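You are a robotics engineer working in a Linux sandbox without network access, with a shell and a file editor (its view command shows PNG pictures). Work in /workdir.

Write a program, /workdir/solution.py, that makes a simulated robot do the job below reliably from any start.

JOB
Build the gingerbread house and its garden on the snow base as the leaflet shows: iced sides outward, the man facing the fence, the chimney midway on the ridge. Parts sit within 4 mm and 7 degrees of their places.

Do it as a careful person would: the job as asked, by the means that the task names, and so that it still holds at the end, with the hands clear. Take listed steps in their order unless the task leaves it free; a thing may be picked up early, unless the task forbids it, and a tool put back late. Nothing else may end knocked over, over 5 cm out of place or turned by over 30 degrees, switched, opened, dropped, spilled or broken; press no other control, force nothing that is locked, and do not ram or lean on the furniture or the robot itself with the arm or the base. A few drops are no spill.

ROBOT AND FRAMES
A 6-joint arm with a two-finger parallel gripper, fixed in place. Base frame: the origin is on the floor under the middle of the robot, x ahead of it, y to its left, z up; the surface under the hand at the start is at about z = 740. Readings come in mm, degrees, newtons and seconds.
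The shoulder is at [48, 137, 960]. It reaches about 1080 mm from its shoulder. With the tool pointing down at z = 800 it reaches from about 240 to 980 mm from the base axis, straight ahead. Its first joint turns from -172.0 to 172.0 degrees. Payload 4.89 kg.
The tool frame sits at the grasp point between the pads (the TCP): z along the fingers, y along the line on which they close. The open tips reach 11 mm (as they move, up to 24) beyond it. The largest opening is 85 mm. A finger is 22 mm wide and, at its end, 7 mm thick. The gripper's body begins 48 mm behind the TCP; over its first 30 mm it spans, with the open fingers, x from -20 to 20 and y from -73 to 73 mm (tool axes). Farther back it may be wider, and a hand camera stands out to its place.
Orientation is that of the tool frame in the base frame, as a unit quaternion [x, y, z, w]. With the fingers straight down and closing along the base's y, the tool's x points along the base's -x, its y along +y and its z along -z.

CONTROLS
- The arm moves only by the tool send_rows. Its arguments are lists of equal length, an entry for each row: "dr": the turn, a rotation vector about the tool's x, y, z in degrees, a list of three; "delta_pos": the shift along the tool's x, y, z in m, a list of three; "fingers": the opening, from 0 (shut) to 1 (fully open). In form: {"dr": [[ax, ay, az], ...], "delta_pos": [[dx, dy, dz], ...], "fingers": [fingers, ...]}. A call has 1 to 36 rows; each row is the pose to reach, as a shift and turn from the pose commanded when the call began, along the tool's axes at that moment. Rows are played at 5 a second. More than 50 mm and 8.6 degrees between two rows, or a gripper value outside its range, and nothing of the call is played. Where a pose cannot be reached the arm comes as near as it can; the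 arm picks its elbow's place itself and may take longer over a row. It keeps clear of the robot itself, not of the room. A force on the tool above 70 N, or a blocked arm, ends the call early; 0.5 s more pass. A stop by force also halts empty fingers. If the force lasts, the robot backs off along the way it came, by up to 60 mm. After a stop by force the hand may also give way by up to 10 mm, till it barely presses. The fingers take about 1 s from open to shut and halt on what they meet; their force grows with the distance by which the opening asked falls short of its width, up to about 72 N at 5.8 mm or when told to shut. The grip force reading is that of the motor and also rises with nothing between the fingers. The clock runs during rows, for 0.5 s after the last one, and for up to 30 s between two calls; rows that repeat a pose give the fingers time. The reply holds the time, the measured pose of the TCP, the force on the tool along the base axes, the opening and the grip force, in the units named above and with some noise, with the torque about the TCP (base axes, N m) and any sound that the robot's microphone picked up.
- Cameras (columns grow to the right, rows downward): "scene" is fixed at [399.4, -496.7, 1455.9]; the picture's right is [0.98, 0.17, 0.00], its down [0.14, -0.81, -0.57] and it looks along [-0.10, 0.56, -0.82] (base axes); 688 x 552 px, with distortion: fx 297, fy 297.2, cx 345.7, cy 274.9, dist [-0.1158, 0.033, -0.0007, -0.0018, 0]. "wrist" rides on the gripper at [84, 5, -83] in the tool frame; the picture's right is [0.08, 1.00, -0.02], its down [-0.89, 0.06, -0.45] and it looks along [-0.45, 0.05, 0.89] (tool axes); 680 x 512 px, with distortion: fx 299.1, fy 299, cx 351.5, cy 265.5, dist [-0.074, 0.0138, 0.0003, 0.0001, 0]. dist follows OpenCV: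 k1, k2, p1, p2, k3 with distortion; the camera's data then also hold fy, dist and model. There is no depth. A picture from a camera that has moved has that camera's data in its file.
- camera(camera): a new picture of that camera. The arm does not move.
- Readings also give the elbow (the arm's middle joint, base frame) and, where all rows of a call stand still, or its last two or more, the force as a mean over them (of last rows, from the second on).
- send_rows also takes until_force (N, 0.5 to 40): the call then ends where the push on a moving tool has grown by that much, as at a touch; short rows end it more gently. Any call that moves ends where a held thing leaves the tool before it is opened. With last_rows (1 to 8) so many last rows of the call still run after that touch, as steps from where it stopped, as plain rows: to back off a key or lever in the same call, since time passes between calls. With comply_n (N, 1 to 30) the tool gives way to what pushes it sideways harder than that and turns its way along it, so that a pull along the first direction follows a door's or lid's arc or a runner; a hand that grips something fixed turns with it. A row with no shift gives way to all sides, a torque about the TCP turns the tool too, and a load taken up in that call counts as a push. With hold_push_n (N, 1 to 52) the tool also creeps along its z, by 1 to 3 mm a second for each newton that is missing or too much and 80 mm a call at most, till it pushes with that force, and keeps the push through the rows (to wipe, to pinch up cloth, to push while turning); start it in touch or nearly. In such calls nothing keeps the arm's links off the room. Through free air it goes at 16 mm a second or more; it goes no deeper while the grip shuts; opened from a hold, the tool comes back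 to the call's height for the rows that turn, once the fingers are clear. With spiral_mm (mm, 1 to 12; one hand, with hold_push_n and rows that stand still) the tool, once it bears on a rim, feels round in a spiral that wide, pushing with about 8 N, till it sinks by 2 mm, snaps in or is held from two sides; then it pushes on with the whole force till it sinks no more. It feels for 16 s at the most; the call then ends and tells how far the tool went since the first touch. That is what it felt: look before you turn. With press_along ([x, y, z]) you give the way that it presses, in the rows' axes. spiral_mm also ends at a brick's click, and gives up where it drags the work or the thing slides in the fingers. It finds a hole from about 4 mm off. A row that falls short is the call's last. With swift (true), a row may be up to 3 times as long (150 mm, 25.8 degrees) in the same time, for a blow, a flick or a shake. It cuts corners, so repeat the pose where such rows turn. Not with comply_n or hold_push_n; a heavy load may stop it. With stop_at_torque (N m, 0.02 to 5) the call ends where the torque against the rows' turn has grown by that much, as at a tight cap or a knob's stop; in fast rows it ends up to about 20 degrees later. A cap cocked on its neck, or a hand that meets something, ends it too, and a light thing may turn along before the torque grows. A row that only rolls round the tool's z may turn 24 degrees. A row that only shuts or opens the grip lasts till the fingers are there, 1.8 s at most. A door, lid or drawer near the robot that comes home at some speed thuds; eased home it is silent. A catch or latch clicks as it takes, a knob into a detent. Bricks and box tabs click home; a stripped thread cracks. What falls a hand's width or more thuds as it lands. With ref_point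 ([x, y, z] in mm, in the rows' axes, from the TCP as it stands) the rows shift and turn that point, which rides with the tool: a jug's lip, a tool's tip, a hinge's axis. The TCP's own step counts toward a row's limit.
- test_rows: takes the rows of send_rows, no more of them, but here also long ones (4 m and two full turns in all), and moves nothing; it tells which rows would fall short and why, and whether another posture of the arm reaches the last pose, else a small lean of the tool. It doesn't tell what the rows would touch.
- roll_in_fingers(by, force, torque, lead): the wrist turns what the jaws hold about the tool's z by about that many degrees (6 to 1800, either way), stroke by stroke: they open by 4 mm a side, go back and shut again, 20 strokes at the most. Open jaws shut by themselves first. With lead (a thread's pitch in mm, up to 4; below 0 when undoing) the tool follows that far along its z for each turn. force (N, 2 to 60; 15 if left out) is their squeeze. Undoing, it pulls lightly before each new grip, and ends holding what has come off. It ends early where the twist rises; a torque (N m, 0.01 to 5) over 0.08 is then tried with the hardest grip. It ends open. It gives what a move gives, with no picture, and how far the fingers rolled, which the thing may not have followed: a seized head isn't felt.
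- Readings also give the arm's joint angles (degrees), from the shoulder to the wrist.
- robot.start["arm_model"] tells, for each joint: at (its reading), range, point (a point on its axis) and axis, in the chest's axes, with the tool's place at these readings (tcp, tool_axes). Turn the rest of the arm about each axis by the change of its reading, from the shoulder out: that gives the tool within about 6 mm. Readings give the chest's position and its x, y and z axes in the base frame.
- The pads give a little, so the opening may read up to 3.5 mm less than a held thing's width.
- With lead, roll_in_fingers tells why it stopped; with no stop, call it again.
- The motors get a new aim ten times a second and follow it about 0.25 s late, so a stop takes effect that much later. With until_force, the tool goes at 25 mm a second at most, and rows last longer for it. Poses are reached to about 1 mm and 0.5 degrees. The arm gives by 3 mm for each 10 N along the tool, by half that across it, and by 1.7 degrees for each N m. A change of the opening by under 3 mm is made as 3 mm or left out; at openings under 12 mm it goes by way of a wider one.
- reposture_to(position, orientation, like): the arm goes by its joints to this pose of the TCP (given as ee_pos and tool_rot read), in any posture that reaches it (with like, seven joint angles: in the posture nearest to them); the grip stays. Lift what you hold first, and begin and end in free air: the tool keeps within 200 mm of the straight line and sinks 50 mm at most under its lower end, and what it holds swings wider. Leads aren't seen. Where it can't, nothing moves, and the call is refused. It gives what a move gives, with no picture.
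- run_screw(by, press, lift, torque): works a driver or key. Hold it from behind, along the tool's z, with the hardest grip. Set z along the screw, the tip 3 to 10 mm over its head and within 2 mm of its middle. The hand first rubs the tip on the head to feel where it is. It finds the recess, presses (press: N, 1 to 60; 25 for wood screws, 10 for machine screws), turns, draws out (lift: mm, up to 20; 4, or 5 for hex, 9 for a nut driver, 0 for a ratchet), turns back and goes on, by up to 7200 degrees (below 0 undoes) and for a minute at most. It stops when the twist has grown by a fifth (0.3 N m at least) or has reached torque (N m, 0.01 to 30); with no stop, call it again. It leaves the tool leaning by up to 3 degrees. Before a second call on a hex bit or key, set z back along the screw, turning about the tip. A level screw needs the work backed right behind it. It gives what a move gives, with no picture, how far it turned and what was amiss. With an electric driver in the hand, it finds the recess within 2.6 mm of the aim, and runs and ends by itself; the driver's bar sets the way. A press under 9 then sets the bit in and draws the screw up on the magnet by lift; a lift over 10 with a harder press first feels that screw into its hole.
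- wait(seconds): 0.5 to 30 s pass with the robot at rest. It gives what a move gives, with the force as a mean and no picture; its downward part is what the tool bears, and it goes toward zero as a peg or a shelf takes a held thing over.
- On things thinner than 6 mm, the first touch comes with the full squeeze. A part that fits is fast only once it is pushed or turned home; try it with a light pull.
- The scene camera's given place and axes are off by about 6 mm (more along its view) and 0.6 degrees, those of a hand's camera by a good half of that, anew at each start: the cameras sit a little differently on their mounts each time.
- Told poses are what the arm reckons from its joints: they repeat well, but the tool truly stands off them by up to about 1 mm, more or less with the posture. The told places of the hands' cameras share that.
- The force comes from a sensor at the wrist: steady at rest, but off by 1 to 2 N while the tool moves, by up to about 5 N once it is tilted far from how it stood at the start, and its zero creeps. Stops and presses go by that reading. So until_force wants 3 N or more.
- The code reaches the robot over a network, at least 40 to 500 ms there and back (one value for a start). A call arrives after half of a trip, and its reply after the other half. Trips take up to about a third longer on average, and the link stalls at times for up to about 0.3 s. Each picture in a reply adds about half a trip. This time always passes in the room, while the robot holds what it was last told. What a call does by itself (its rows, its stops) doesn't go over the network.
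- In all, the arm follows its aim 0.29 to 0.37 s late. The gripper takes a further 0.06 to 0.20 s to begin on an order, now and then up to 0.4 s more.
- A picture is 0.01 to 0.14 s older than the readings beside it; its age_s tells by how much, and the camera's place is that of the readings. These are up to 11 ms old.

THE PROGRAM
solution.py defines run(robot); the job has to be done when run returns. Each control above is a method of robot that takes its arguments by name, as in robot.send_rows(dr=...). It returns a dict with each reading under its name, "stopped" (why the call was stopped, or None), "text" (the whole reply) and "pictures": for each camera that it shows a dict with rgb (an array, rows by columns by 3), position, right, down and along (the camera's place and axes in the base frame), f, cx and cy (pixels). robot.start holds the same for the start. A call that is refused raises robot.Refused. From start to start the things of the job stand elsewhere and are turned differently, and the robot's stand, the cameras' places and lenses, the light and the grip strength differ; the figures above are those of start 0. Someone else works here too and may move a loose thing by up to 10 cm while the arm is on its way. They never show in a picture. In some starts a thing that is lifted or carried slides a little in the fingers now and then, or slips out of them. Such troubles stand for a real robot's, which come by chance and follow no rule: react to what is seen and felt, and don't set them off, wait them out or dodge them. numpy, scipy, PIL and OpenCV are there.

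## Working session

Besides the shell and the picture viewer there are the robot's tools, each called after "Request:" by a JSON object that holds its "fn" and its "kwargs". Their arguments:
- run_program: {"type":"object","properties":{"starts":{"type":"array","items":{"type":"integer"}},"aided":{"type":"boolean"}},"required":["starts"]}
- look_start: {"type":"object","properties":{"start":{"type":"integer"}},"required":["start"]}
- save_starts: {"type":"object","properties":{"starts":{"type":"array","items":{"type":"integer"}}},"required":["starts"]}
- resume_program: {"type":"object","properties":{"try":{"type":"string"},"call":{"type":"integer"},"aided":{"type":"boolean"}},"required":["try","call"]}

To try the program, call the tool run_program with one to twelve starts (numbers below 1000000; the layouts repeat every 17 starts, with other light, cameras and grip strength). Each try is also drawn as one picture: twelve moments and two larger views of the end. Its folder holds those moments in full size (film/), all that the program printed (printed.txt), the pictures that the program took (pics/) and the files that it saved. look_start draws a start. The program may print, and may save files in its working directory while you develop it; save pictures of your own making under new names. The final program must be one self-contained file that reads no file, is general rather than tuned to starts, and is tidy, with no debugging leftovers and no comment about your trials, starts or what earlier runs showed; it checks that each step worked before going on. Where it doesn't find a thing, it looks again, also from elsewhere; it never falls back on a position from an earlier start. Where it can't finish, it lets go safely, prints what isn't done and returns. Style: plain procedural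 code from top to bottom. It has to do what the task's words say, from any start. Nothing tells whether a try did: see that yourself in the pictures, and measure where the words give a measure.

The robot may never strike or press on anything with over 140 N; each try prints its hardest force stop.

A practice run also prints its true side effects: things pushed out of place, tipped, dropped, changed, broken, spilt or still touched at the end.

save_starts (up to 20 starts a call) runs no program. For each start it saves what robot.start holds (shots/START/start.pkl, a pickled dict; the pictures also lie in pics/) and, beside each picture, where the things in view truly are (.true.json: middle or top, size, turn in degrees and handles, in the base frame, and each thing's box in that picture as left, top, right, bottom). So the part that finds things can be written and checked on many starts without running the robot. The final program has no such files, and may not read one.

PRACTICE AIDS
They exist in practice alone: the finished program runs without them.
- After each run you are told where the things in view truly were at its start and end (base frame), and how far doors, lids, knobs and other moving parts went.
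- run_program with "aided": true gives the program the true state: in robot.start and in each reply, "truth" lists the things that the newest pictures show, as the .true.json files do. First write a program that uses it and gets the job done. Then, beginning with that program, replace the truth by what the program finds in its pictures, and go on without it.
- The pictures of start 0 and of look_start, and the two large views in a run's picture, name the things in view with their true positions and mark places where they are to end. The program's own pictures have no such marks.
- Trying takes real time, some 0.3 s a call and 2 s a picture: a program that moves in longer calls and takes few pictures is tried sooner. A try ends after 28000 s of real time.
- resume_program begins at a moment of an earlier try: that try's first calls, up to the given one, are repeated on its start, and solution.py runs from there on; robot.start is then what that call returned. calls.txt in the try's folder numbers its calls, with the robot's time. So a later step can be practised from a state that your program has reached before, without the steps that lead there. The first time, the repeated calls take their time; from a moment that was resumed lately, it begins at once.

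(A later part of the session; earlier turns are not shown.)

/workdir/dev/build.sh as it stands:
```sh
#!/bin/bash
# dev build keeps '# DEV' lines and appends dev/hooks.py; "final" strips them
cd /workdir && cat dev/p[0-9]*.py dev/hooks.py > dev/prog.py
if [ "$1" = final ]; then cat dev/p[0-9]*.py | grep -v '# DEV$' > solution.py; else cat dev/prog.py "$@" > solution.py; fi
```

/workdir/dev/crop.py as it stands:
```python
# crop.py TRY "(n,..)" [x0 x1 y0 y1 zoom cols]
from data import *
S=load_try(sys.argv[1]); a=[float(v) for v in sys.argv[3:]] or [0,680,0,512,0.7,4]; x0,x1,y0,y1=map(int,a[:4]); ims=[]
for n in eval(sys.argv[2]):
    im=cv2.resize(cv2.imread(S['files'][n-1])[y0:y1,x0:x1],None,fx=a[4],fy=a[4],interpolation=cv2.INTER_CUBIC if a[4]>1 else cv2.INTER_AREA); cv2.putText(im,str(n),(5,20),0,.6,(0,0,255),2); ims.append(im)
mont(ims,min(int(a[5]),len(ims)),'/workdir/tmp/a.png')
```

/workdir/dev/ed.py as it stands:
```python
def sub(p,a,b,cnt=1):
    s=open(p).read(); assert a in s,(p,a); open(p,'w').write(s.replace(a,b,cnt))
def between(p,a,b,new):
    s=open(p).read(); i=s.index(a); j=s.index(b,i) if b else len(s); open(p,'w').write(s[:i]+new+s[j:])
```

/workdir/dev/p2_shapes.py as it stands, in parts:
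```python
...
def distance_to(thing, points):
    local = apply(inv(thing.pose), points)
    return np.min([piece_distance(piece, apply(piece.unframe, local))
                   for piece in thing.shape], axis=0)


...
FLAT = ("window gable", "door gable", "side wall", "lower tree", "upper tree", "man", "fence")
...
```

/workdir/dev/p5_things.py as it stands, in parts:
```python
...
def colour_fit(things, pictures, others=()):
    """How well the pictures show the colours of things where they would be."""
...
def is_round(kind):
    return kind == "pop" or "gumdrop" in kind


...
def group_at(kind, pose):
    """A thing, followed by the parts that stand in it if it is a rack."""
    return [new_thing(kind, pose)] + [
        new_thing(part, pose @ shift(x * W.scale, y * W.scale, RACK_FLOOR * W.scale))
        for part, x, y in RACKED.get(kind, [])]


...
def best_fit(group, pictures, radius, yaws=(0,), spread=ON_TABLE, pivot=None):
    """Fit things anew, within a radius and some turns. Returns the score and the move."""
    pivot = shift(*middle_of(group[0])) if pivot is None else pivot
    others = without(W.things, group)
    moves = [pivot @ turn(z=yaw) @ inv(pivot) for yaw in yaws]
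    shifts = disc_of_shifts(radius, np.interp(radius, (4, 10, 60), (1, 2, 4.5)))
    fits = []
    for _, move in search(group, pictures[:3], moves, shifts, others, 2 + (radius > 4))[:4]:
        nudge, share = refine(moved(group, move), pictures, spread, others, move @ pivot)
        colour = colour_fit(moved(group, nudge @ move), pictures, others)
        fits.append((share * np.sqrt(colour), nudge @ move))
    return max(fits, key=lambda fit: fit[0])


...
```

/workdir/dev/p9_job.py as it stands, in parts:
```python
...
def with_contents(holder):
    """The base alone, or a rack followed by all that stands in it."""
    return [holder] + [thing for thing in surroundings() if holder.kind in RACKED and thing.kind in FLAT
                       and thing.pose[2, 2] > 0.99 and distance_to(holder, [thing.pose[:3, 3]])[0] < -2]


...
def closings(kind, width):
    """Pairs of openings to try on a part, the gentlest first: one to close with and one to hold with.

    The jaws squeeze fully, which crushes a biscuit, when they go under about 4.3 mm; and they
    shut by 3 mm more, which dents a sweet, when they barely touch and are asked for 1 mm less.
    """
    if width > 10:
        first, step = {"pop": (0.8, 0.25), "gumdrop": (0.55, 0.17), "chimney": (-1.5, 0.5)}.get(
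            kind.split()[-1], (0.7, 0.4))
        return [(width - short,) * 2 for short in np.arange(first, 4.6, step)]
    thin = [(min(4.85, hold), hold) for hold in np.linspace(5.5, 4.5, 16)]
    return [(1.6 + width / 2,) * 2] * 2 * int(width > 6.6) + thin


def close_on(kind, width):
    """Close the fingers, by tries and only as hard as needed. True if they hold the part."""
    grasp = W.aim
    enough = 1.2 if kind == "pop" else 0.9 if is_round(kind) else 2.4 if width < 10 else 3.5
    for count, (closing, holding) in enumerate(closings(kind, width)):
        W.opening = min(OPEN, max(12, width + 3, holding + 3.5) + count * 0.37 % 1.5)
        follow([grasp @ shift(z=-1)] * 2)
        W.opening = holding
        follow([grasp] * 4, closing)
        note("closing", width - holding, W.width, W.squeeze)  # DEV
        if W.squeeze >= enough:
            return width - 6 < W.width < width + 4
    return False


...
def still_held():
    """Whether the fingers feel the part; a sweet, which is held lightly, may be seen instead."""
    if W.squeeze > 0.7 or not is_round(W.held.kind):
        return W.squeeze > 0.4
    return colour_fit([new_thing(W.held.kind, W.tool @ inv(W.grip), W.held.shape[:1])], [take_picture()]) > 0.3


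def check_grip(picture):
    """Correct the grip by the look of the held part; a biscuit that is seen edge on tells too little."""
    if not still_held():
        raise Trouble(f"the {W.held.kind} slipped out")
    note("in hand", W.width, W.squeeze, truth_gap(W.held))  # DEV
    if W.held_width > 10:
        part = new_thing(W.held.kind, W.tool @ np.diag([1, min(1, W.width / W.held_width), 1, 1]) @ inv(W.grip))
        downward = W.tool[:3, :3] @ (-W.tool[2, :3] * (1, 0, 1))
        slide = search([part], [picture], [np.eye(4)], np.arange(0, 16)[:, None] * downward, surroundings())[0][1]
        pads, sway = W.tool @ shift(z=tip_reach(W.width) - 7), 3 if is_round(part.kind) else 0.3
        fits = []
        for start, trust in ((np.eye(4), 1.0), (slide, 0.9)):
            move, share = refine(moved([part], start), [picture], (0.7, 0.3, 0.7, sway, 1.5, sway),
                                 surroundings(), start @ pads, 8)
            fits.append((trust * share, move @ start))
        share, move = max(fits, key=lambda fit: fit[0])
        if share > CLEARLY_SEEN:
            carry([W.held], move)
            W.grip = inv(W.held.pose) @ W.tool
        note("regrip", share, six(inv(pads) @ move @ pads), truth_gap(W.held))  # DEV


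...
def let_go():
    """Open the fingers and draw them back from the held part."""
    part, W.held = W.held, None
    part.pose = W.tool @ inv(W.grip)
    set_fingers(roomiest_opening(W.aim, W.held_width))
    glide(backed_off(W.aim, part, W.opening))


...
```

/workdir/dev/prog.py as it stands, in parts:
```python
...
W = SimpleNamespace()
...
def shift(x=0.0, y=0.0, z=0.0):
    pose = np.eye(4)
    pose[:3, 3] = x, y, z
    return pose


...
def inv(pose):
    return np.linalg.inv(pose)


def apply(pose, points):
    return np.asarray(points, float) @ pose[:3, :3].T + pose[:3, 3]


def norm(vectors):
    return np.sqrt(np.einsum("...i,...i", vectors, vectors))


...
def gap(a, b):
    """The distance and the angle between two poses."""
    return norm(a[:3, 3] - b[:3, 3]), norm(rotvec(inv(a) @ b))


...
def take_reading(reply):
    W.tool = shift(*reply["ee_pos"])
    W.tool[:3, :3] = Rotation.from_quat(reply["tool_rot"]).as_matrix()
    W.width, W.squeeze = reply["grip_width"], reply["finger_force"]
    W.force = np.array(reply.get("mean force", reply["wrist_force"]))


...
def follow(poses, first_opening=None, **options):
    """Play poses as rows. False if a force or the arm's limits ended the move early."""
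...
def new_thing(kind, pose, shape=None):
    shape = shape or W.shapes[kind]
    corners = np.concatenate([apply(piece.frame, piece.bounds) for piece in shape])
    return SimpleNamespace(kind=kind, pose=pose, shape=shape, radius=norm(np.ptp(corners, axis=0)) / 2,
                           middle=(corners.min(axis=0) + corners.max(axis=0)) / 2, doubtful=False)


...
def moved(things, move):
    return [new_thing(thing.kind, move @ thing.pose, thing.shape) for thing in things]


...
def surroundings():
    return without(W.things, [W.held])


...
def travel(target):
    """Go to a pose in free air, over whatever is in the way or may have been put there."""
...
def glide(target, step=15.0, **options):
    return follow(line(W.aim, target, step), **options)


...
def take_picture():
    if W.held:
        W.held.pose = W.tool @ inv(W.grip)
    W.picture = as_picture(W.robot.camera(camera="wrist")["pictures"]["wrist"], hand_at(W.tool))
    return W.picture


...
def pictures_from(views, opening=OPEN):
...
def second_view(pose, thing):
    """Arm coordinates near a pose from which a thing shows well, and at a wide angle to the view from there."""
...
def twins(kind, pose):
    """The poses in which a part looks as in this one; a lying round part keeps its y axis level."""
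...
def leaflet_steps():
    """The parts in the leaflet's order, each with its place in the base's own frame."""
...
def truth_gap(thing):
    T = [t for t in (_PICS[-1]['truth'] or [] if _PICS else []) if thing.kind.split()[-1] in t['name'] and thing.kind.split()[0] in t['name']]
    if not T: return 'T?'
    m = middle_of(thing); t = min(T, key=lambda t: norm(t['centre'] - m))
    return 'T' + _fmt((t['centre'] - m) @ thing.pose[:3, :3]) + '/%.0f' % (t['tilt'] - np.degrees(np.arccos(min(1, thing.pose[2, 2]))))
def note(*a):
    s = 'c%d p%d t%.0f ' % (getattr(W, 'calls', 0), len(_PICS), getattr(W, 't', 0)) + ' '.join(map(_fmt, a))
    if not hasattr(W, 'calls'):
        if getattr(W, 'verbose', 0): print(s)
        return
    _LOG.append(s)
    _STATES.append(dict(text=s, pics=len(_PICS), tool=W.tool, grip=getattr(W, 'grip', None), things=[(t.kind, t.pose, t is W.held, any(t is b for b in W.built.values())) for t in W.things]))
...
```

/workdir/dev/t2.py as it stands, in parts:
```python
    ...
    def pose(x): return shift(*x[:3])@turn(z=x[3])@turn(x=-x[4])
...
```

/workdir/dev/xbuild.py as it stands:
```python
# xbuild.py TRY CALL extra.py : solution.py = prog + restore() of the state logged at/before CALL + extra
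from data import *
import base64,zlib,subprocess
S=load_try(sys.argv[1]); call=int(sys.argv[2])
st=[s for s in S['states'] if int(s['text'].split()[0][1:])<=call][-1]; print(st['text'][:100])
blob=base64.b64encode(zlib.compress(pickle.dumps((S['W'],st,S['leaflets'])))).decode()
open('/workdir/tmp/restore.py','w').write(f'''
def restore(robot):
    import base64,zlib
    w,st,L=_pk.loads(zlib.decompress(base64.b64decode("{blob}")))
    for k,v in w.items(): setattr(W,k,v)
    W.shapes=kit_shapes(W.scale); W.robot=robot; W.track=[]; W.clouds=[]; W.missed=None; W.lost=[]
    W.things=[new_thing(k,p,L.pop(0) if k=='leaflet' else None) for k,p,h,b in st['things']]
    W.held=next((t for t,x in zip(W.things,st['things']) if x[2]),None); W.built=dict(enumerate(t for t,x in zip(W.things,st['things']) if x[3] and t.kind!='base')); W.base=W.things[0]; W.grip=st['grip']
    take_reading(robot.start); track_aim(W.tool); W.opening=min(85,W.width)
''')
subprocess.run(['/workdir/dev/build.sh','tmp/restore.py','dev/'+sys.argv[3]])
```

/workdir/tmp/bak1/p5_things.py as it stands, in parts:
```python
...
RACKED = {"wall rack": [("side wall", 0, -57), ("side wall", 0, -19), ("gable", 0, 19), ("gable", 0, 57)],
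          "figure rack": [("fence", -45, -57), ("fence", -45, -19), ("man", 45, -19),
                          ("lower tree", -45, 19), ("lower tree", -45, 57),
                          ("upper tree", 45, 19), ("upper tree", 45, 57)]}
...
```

View /workdir/tmp/a.png

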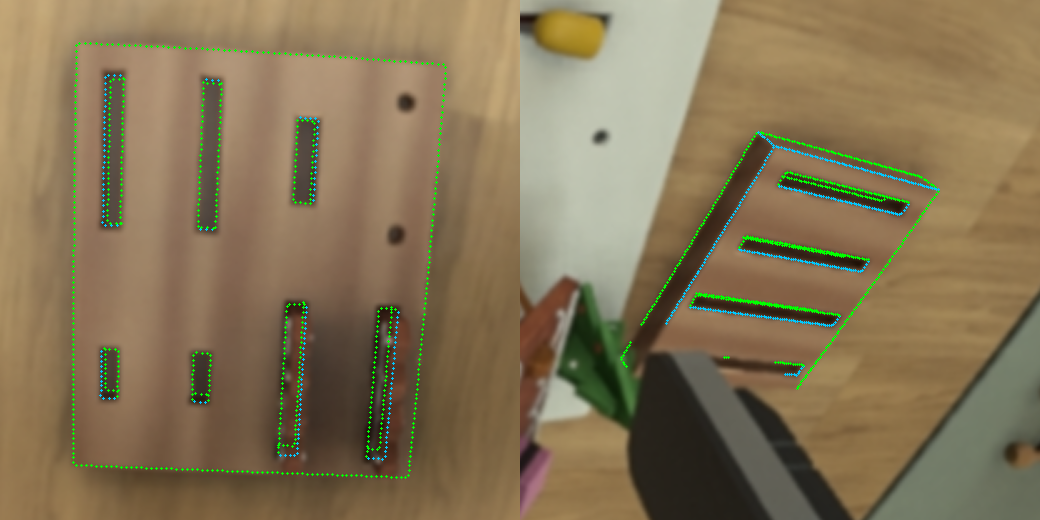

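```bash
cd /workdir/dev; python - <<'E'
from ed import *
sub('p9_job.py','''    return [holder] + [thing for thing in surroundings() if holder.kind in RACKED and thing.kind in FLAT
                       and thing.pose[2, 2] > 0.99 and distance_to(holder, [thing.pose[:3, 3]])[0] < -2]''',
'''    slots = [slot.pose for slot in group_at(holder.kind, holder.pose)[1:]] if holder.kind in RACKED else []
    return [holder] + [thing for thing in surroundings() if thing.pose[2, 2] > 0.99
                       and any(norm(thing.pose[:3, 3] - slot[:3, 3]) < 6 for slot in slots)]''')
sub('p5_things.py','''        colour = colour_fit(moved(group, nudge @ move), pictures, others)
''','''        emptied = len(group) <= len(RACKED.get(group[0].kind, []))
        colour = 0.6 if emptied else colour_fit(moved(group, nudge @ move), pictures, others)
''')
between('p9_job.py','''    thin = [(min(4.85''','''

def close_on''','''    gentlest = max(5.5, width - 0.95)
    return [(max(min(4.85, hold), hold - 0.65), hold) for hold in gentlest - np.arange(24) ** 2 / 450]
''')
between('p9_job.py','''    if W.squeeze > 0.7 or not''','''

def check_grip''','''    if W.squeeze > 0.4 or not is_round(W.held.kind):
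        return W.squeeze > 0.4
    return colour_fit([new_thing(W.held.kind, W.tool @ inv(W.grip), W.held.shape[:1])], [take_picture()]) > 0.12
''')
E
cat > x17.py <<'E'
def _run(robot):
    restore(robot); part=W.held; W.held_width=22*W.scale; grip=W.grip
    place=min((W.base.pose@p for k,p in leaflet_steps() if k=='pop'),key=lambda p:gap(p,W.tool)[0])
    place=min(twins('pop',place),key=lambda t:gap(t,W.tool@inv(grip))[1]); ball=place@shift(z=55*W.scale)
    W.opening=W.width; take_picture()
    for k in range(16):
        dz=(1,-1,-2.5,-4)[k%4]; slow=k//4%2
        if k:
            glide(place@shift(z=dz)@grip,1.0); take_reading(robot.wait(seconds=.5)); f=W.force
        else: f=W.force
        if slow: W.opening+=3; follow([W.aim]*3)
        W.held=part; W.grip=grip; let_go(); ready=W.aim
        pictures=[take_picture(),*pictures_from([second_view(W.aim,part)],W.opening)]
        part.pose=place
        score,move=best_fit([part],pictures,8,spread=(4,4,.3,4,4,0),pivot=shift(*ball[:3,3]))
        off=apply(move,ball[:3,3])-ball[:3,3]
        note('P',dz,slow,f,score,off,off@ready[:3,:3],truth_gap(part))
        travel(ready); g=shift(*off[:2])@place@grip
        glide(g,until_force=6); ok=close_on('pop',22*W.scale)
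E
grep -n "left \[" ../runs/027_start217/log.txt | sed -n '13,18p' | cut -c1-60; grep -n "== pop" ../runs/027_start21[78]/log.txt | cut -c1-70; grep "left \[" ../runs/027_start218/log.txt | tail -6 | cut -c1-30
```

```text
258:c516 p113 t860 left [-0.1 0.1 -0.7 0.1 -0.1 -0.0] [-0.4 
292:c578 p118 t946 left [-0.0 0.4 -2.5 0.0 -0.3 -0.2] [-0.6 
324:c634 p123 t1026 left [-0.1 -0.3 -3.6 -0.1 0.3 0.1] [-1.4
338:c663 p132 t1074 left [-0.1 0.1 -1.3 0.1 0.0 0.2] [-1.7 -
361:c715 p150 t1162 left [-0.1 0.1 22.6 -0.1 0.0 -0.1] [-0.2
362:c717 p150 t1167 left [0.2 -0.5 10.6 -0.1 0.0 -0.1] [-0.6
../runs/027_start217/log.txt:261:c521 p115 t866 == pop 11.33 [0.1 0.0 
../runs/027_start217/log.txt:295:c583 p120 t952 == pop 10.98 [-0.1 0.0
../runs/027_start218/log.txt:237:c517 p133 t965 == pop 7.93 [-0.0 0.0 
../runs/027_start218/log.txt:259:c560 p138 t1035 == pop 8.04 [-0.0 0.0
c601 p141 t1099 left [-0.3 -0.
c621 p146 t1141 left [-0.1 0.4
c623 p146 t1146 left [-0.4 0.0
c625 p146 t1152 left [0.2 0.2 
c646 p151 t1193 left [0.3 0.8 
c666 p156 t1232 left [-0.0 0.3
```

```bash
cd /workdir/dev; python xbuild.py 027_start217 578 x17.py
```

```text
c578 p118 t946 left [-0.0 0.4 -2.5 0.0 -0.3 -0.2] [-0.6 0.6 4.2]
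```

Request:
{"fn": "resume_program", "kwargs": {"try": "027_start217", "call": 578, "aided": true}}

```text
start 217: the program ran to its end; ended at 1826 s after 657 calls; force stops 0; side effects: house pop1 broken; the hand isn't clear of house roof0; picture: runs/029_start217/film.png
truly, at the start (base frame, mm): snow base middle [726.0, 247.0, 747.0], turned -84.0 degrees; window gable middle [762.0, 477.0, 799.0], turned 82.0 degrees; door gable middle [798.0, 472.0, 799.0], turned 82.0 degrees; side wall middle [726.0, 483.0, 776.0], turned 82.0 degrees; roof panel middle [443.0, 416.0, 749.0], turned -35.0 degrees; lower tree half middle [780.0, 12.0, 777.0], turned 93.0 degrees; upper tree half middle [783.0, -74.0, 776.0], turned -87.0 degrees; biscuit fence middle [707.0, 9.0, 763.0], turned 93.0 degrees; cake pop middle [533.0, 144.0, 746.0], turned -89.0 degrees; side wall middle [690.0, 488.0, 776.0], turned 82.0 degrees; roof panel middle [549.0, -43.0, 749.0], turned -104.0 degrees; lower tree half middle [743.0, 10.0, 777.0], turned 93.0 degrees; upper tree half middle [747.0, -75.0, 776.0], turned -87.0 degrees; biscuit fence middle [671.0, 7.0, 763.0], turned 93.0 degrees; cake pop middle [880.0, -162.0, 746.0], turned -115.0 degrees; gingerbread man middle [711.0, -77.0, 778.0], turned 93.0 degrees
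truly, at the end (base frame, mm): snow base middle [727.0, 247.0, 747.0], turned -85.0 degrees; window gable middle [825.0, 257.0, 801.0], turned 95.0 degrees; door gable middle [721.0, 247.0, 801.0], turned -85.0 degrees; side wall middle [778.0, 203.0, 778.0], turned 5.0 degrees; roof panel middle [769.0, 290.0, 838.0], turned -175.0 degrees; lower tree half middle [783.0, 149.0, 779.0], turned -85.0 degrees; upper tree half middle [783.0, 149.0, 795.0], turned 6.0 degrees; biscuit fence middle [707.0, 9.0, 763.0], turned 93.0 degrees; cake pop middle [533.0, 144.0, 746.0], turned -89.0 degrees; side wall middle [768.0, 301.0, 778.0], turned -175.0 degrees; roof panel middle [776.0, 213.0, 838.0], turned 5.0 degrees; lower tree half middle [763.0, 354.0, 779.0], turned 95.0 degrees; upper tree half middle [764.0, 355.0, 795.0], turned 5.0 degrees; biscuit fence middle [671.0, 7.0, 763.0], turned 93.0 degrees; cake pop middle [681.0, 285.0, 776.0], turned 57.0 degrees; gingerbread man middle [711.0, -77.0, 778.0], turned 93.0 degrees
real 1100 cpu 7 troubles 0
```

```bash
cd /workdir; awk '$4=="P"{print last; print} $4=="closing"{last="   "$5" "$6" "$7}' runs/029_start217/log.txt | sed 's/^c[0-9]* p[0-9]* t[0-9]* P//' | paste - - | cut -c1-140
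```

```text
	 1 0 [-0.6 0.6 4.2] 0.30 [-0.7 -0.8 -0.1] [-0.3 1.0 -0.3] T[0.2 0.6 -0.3]/0
   4.55 16.80 0.10	 -1 0 [-0.2 0.3 1.4] 0.31 [4.9 -6.2 -0.2] [3.2 3.9 6.1] T[4.6 -1.8 -0.3]/9
   4.55 16.80 0.20	 -2.50 0 [-0.5 0.5 2.2] 0.35 [4.3 -2.9 -0.1] [2.4 1.1 4.5] T[3.3 1.0 -0.3]/6
   4.55 16.80 0.30	 -4 0 [-0.1 0.4 1.4] 0.29 [5.8 -3.9 -0.1] [3.2 1.4 6.0] T[4.7 0.5 -0.3]/8
   4.55 16.80 1.10	 1 1 [0.2 0.3 1.2] 0.26 [7.4 -4.7 -0.1] [4.1 1.6 7.6] T[5.1 -0.4 -0.3]/10
   4.55 16.80 0.60	 -1 1 [0.1 -0.2 1.9] 0.34 [2.2 2.3 -0.1] [0.5 -3.0 1.1] T[0.7 2.0 -0.3]/1
   4.55 16.80 0.00	 -2.50 1 [-0.3 0.8 1.6] 0.30 [6.2 -3.1 -0.0] [3.3 0.6 6.0] T[4.2 1.4 -0.3]/7
   4.55 16.80 0.10	 -4 1 [-0.1 0.2 1.2] 0.28 [7.0 -6.3 -0.2] [4.1 3.2 7.8] T[6.0 -0.0 -0.3]/10
   4.55 16.80 1.30	 1 0 [-0.3 -0.0 1.1] 0.22 [5.7 5.7 -0.1] [1.5 -7.4 2.8] T[2.2 5.9 -0.3]/10
   4.30 17.20 1.20	 -1 0 [-0.2 0.5 2.5] 0.18 [5.9 5.7 -0.1] [1.6 -7.5 3.0] T[2.2 5.9 -0.3]/10
   4.55 16.80 0.80	 -2.50 0 [0.0 0.6 3.0] 0.21 [5.8 5.8 -0.1] [1.5 -7.5 2.8] T[2.2 5.9 -0.3]/10
   4.55 16.80 0.70	 -4 0 [-0.5 0.4 3.9] 0.20 [5.7 5.6 -0.1] [1.5 -7.4 2.8] T[2.2 5.9 -0.3]/10
   4.05 17.20 1.30	 1 1 [-0.8 0.5 1.2] 0.21 [5.7 5.8 -0.0] [1.5 -7.5 2.7] T[2.2 5.9 -0.3]/10
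   4.55 19.10 0.50	 -1 1 [-0.8 0.4 3.0] 0.22 [5.7 5.6 -0.1] [1.5 -7.3 2.9] T[2.2 5.9 -0.3]/10
   4.55 16.80 1.40	 -2.50 1 [-0.5 0.8 3.9] 0.23 [5.7 5.6 -0.1] [1.5 -7.4 2.8] T[2.2 5.9 -0.3]/10
   4.55 16.80 1.20	 -4 1 [-0.5 0.3 4.2] 0.34 [1.1 -1.1 -0.1] [0.6 0.6 1.2] T[1.1 1.0 -0.3]/0
```

```bash
cd /workdir; awk '$4=="P"{print "|"} $4=="closing"{printf "%s:%s:%s ",substr($5,1,3),substr($6,1,4),substr($7,1,3)}' runs/029_start217/log.txt | head -3; for d in runs/027_start2{16,17,18,24,26}; do awk '/== pop/{f=1;print ""} /== man/{f=0} f&&$4=="closing"{printf "%s:%s:%s ",substr($5,1,3),substr($6,1,4),substr($7,1,3)} f&&$4=="gripped"{printf "w=%s",$5}' $d/log.txt; done; cd dev; python crop.py 029_start217 "(1,2,4,6,32,33)" 230 470 130 370 1.4 6
```

```text
|
0.8:20.8:0.1 1.0:19.5:0.0 1.3:19.5:0.0 1.5:19.5:0.0 1.8:19.5:0.1 2.0:18.8:0.0 2.3:18.8:0.1 2.5:18.8:0.0 2.8:18.8:0.1 3.0:17.5:0.0 3.3:17.5:0.0 3.5:17.5:0.1 3.8:17.5:0.0 4.0:16.8:0.1 4.3:16.8:0.1 4.5:16.8:0.1 |
0.8:20.1:0.7 1.0:20.1:0.5 1.3:20.1:0.1 1.5:19.5:0.5 1.8:19.5:0.3 2.0:18.8:0.5 2.3:18.8:0.6 2.5:18.5:0.8 2.8:18.8:0.5 3.0:18.2:0.9 3.3:19.5:0.0 3.5:18.2:1.0 3.8:17.5:0.7 4.0:26.7:0.0 4.3:17.2:0.9 4.5:16.8:0.2 |

0.8:20.3:1.7 w=20.97
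0.8:20.3:0.8 1.0:20.3:0.7 1.3:19.9:2.1 w=20.97
0.8:20.8:0.2 1.0:20.5:0.7 1.3:23.8:0.1 1.5:19.5:0.0 1.8:19.1:0.4 2.0:19.5:0.7 2.3:18.8:0.7 2.5:18.8:0.0 2.8:18.5:0.9 3.0:18.5:0.2 3.3:18.2:0.4 3.5:18.2:1.4 w=20.91
0.8:20.8:0.4 1.0:20.5:0.1 1.3:19.5:0.5 1.5:20.1:0.2 1.8:19.5:0.8 2.0:19.1:0.6 2.3:18.8:1.0 2.5:20.8:0.0 2.8:18.5:0.4 3.0:18.5:1.4 w=20.91
0.8:19.7:0.6 1.0:19.7:0.8 1.3:18.0:2.8 w=20.26
0.8:19.7:0.5 1.0:19.7:0.5 1.3:18.7:1.0 1.5:19.0:1.1 1.8:18.7:1.7 w=20.26
0.8:19.9:1.1 1.0:20.3:0.4 1.3:20.3:1.0 1.5:19.5:1.5 w=20.91
0.8:20.7:0.4 1.0:19.9:1.6 w=20.91
0.8:22.9:0.2 1.0:22.3:1.2 w=23.090.8:22.3:0.2 1.0:22.9:0.4 1.3:22.0:1.3 w=23.09
0.8:22.3:1.2 w=23.09
```

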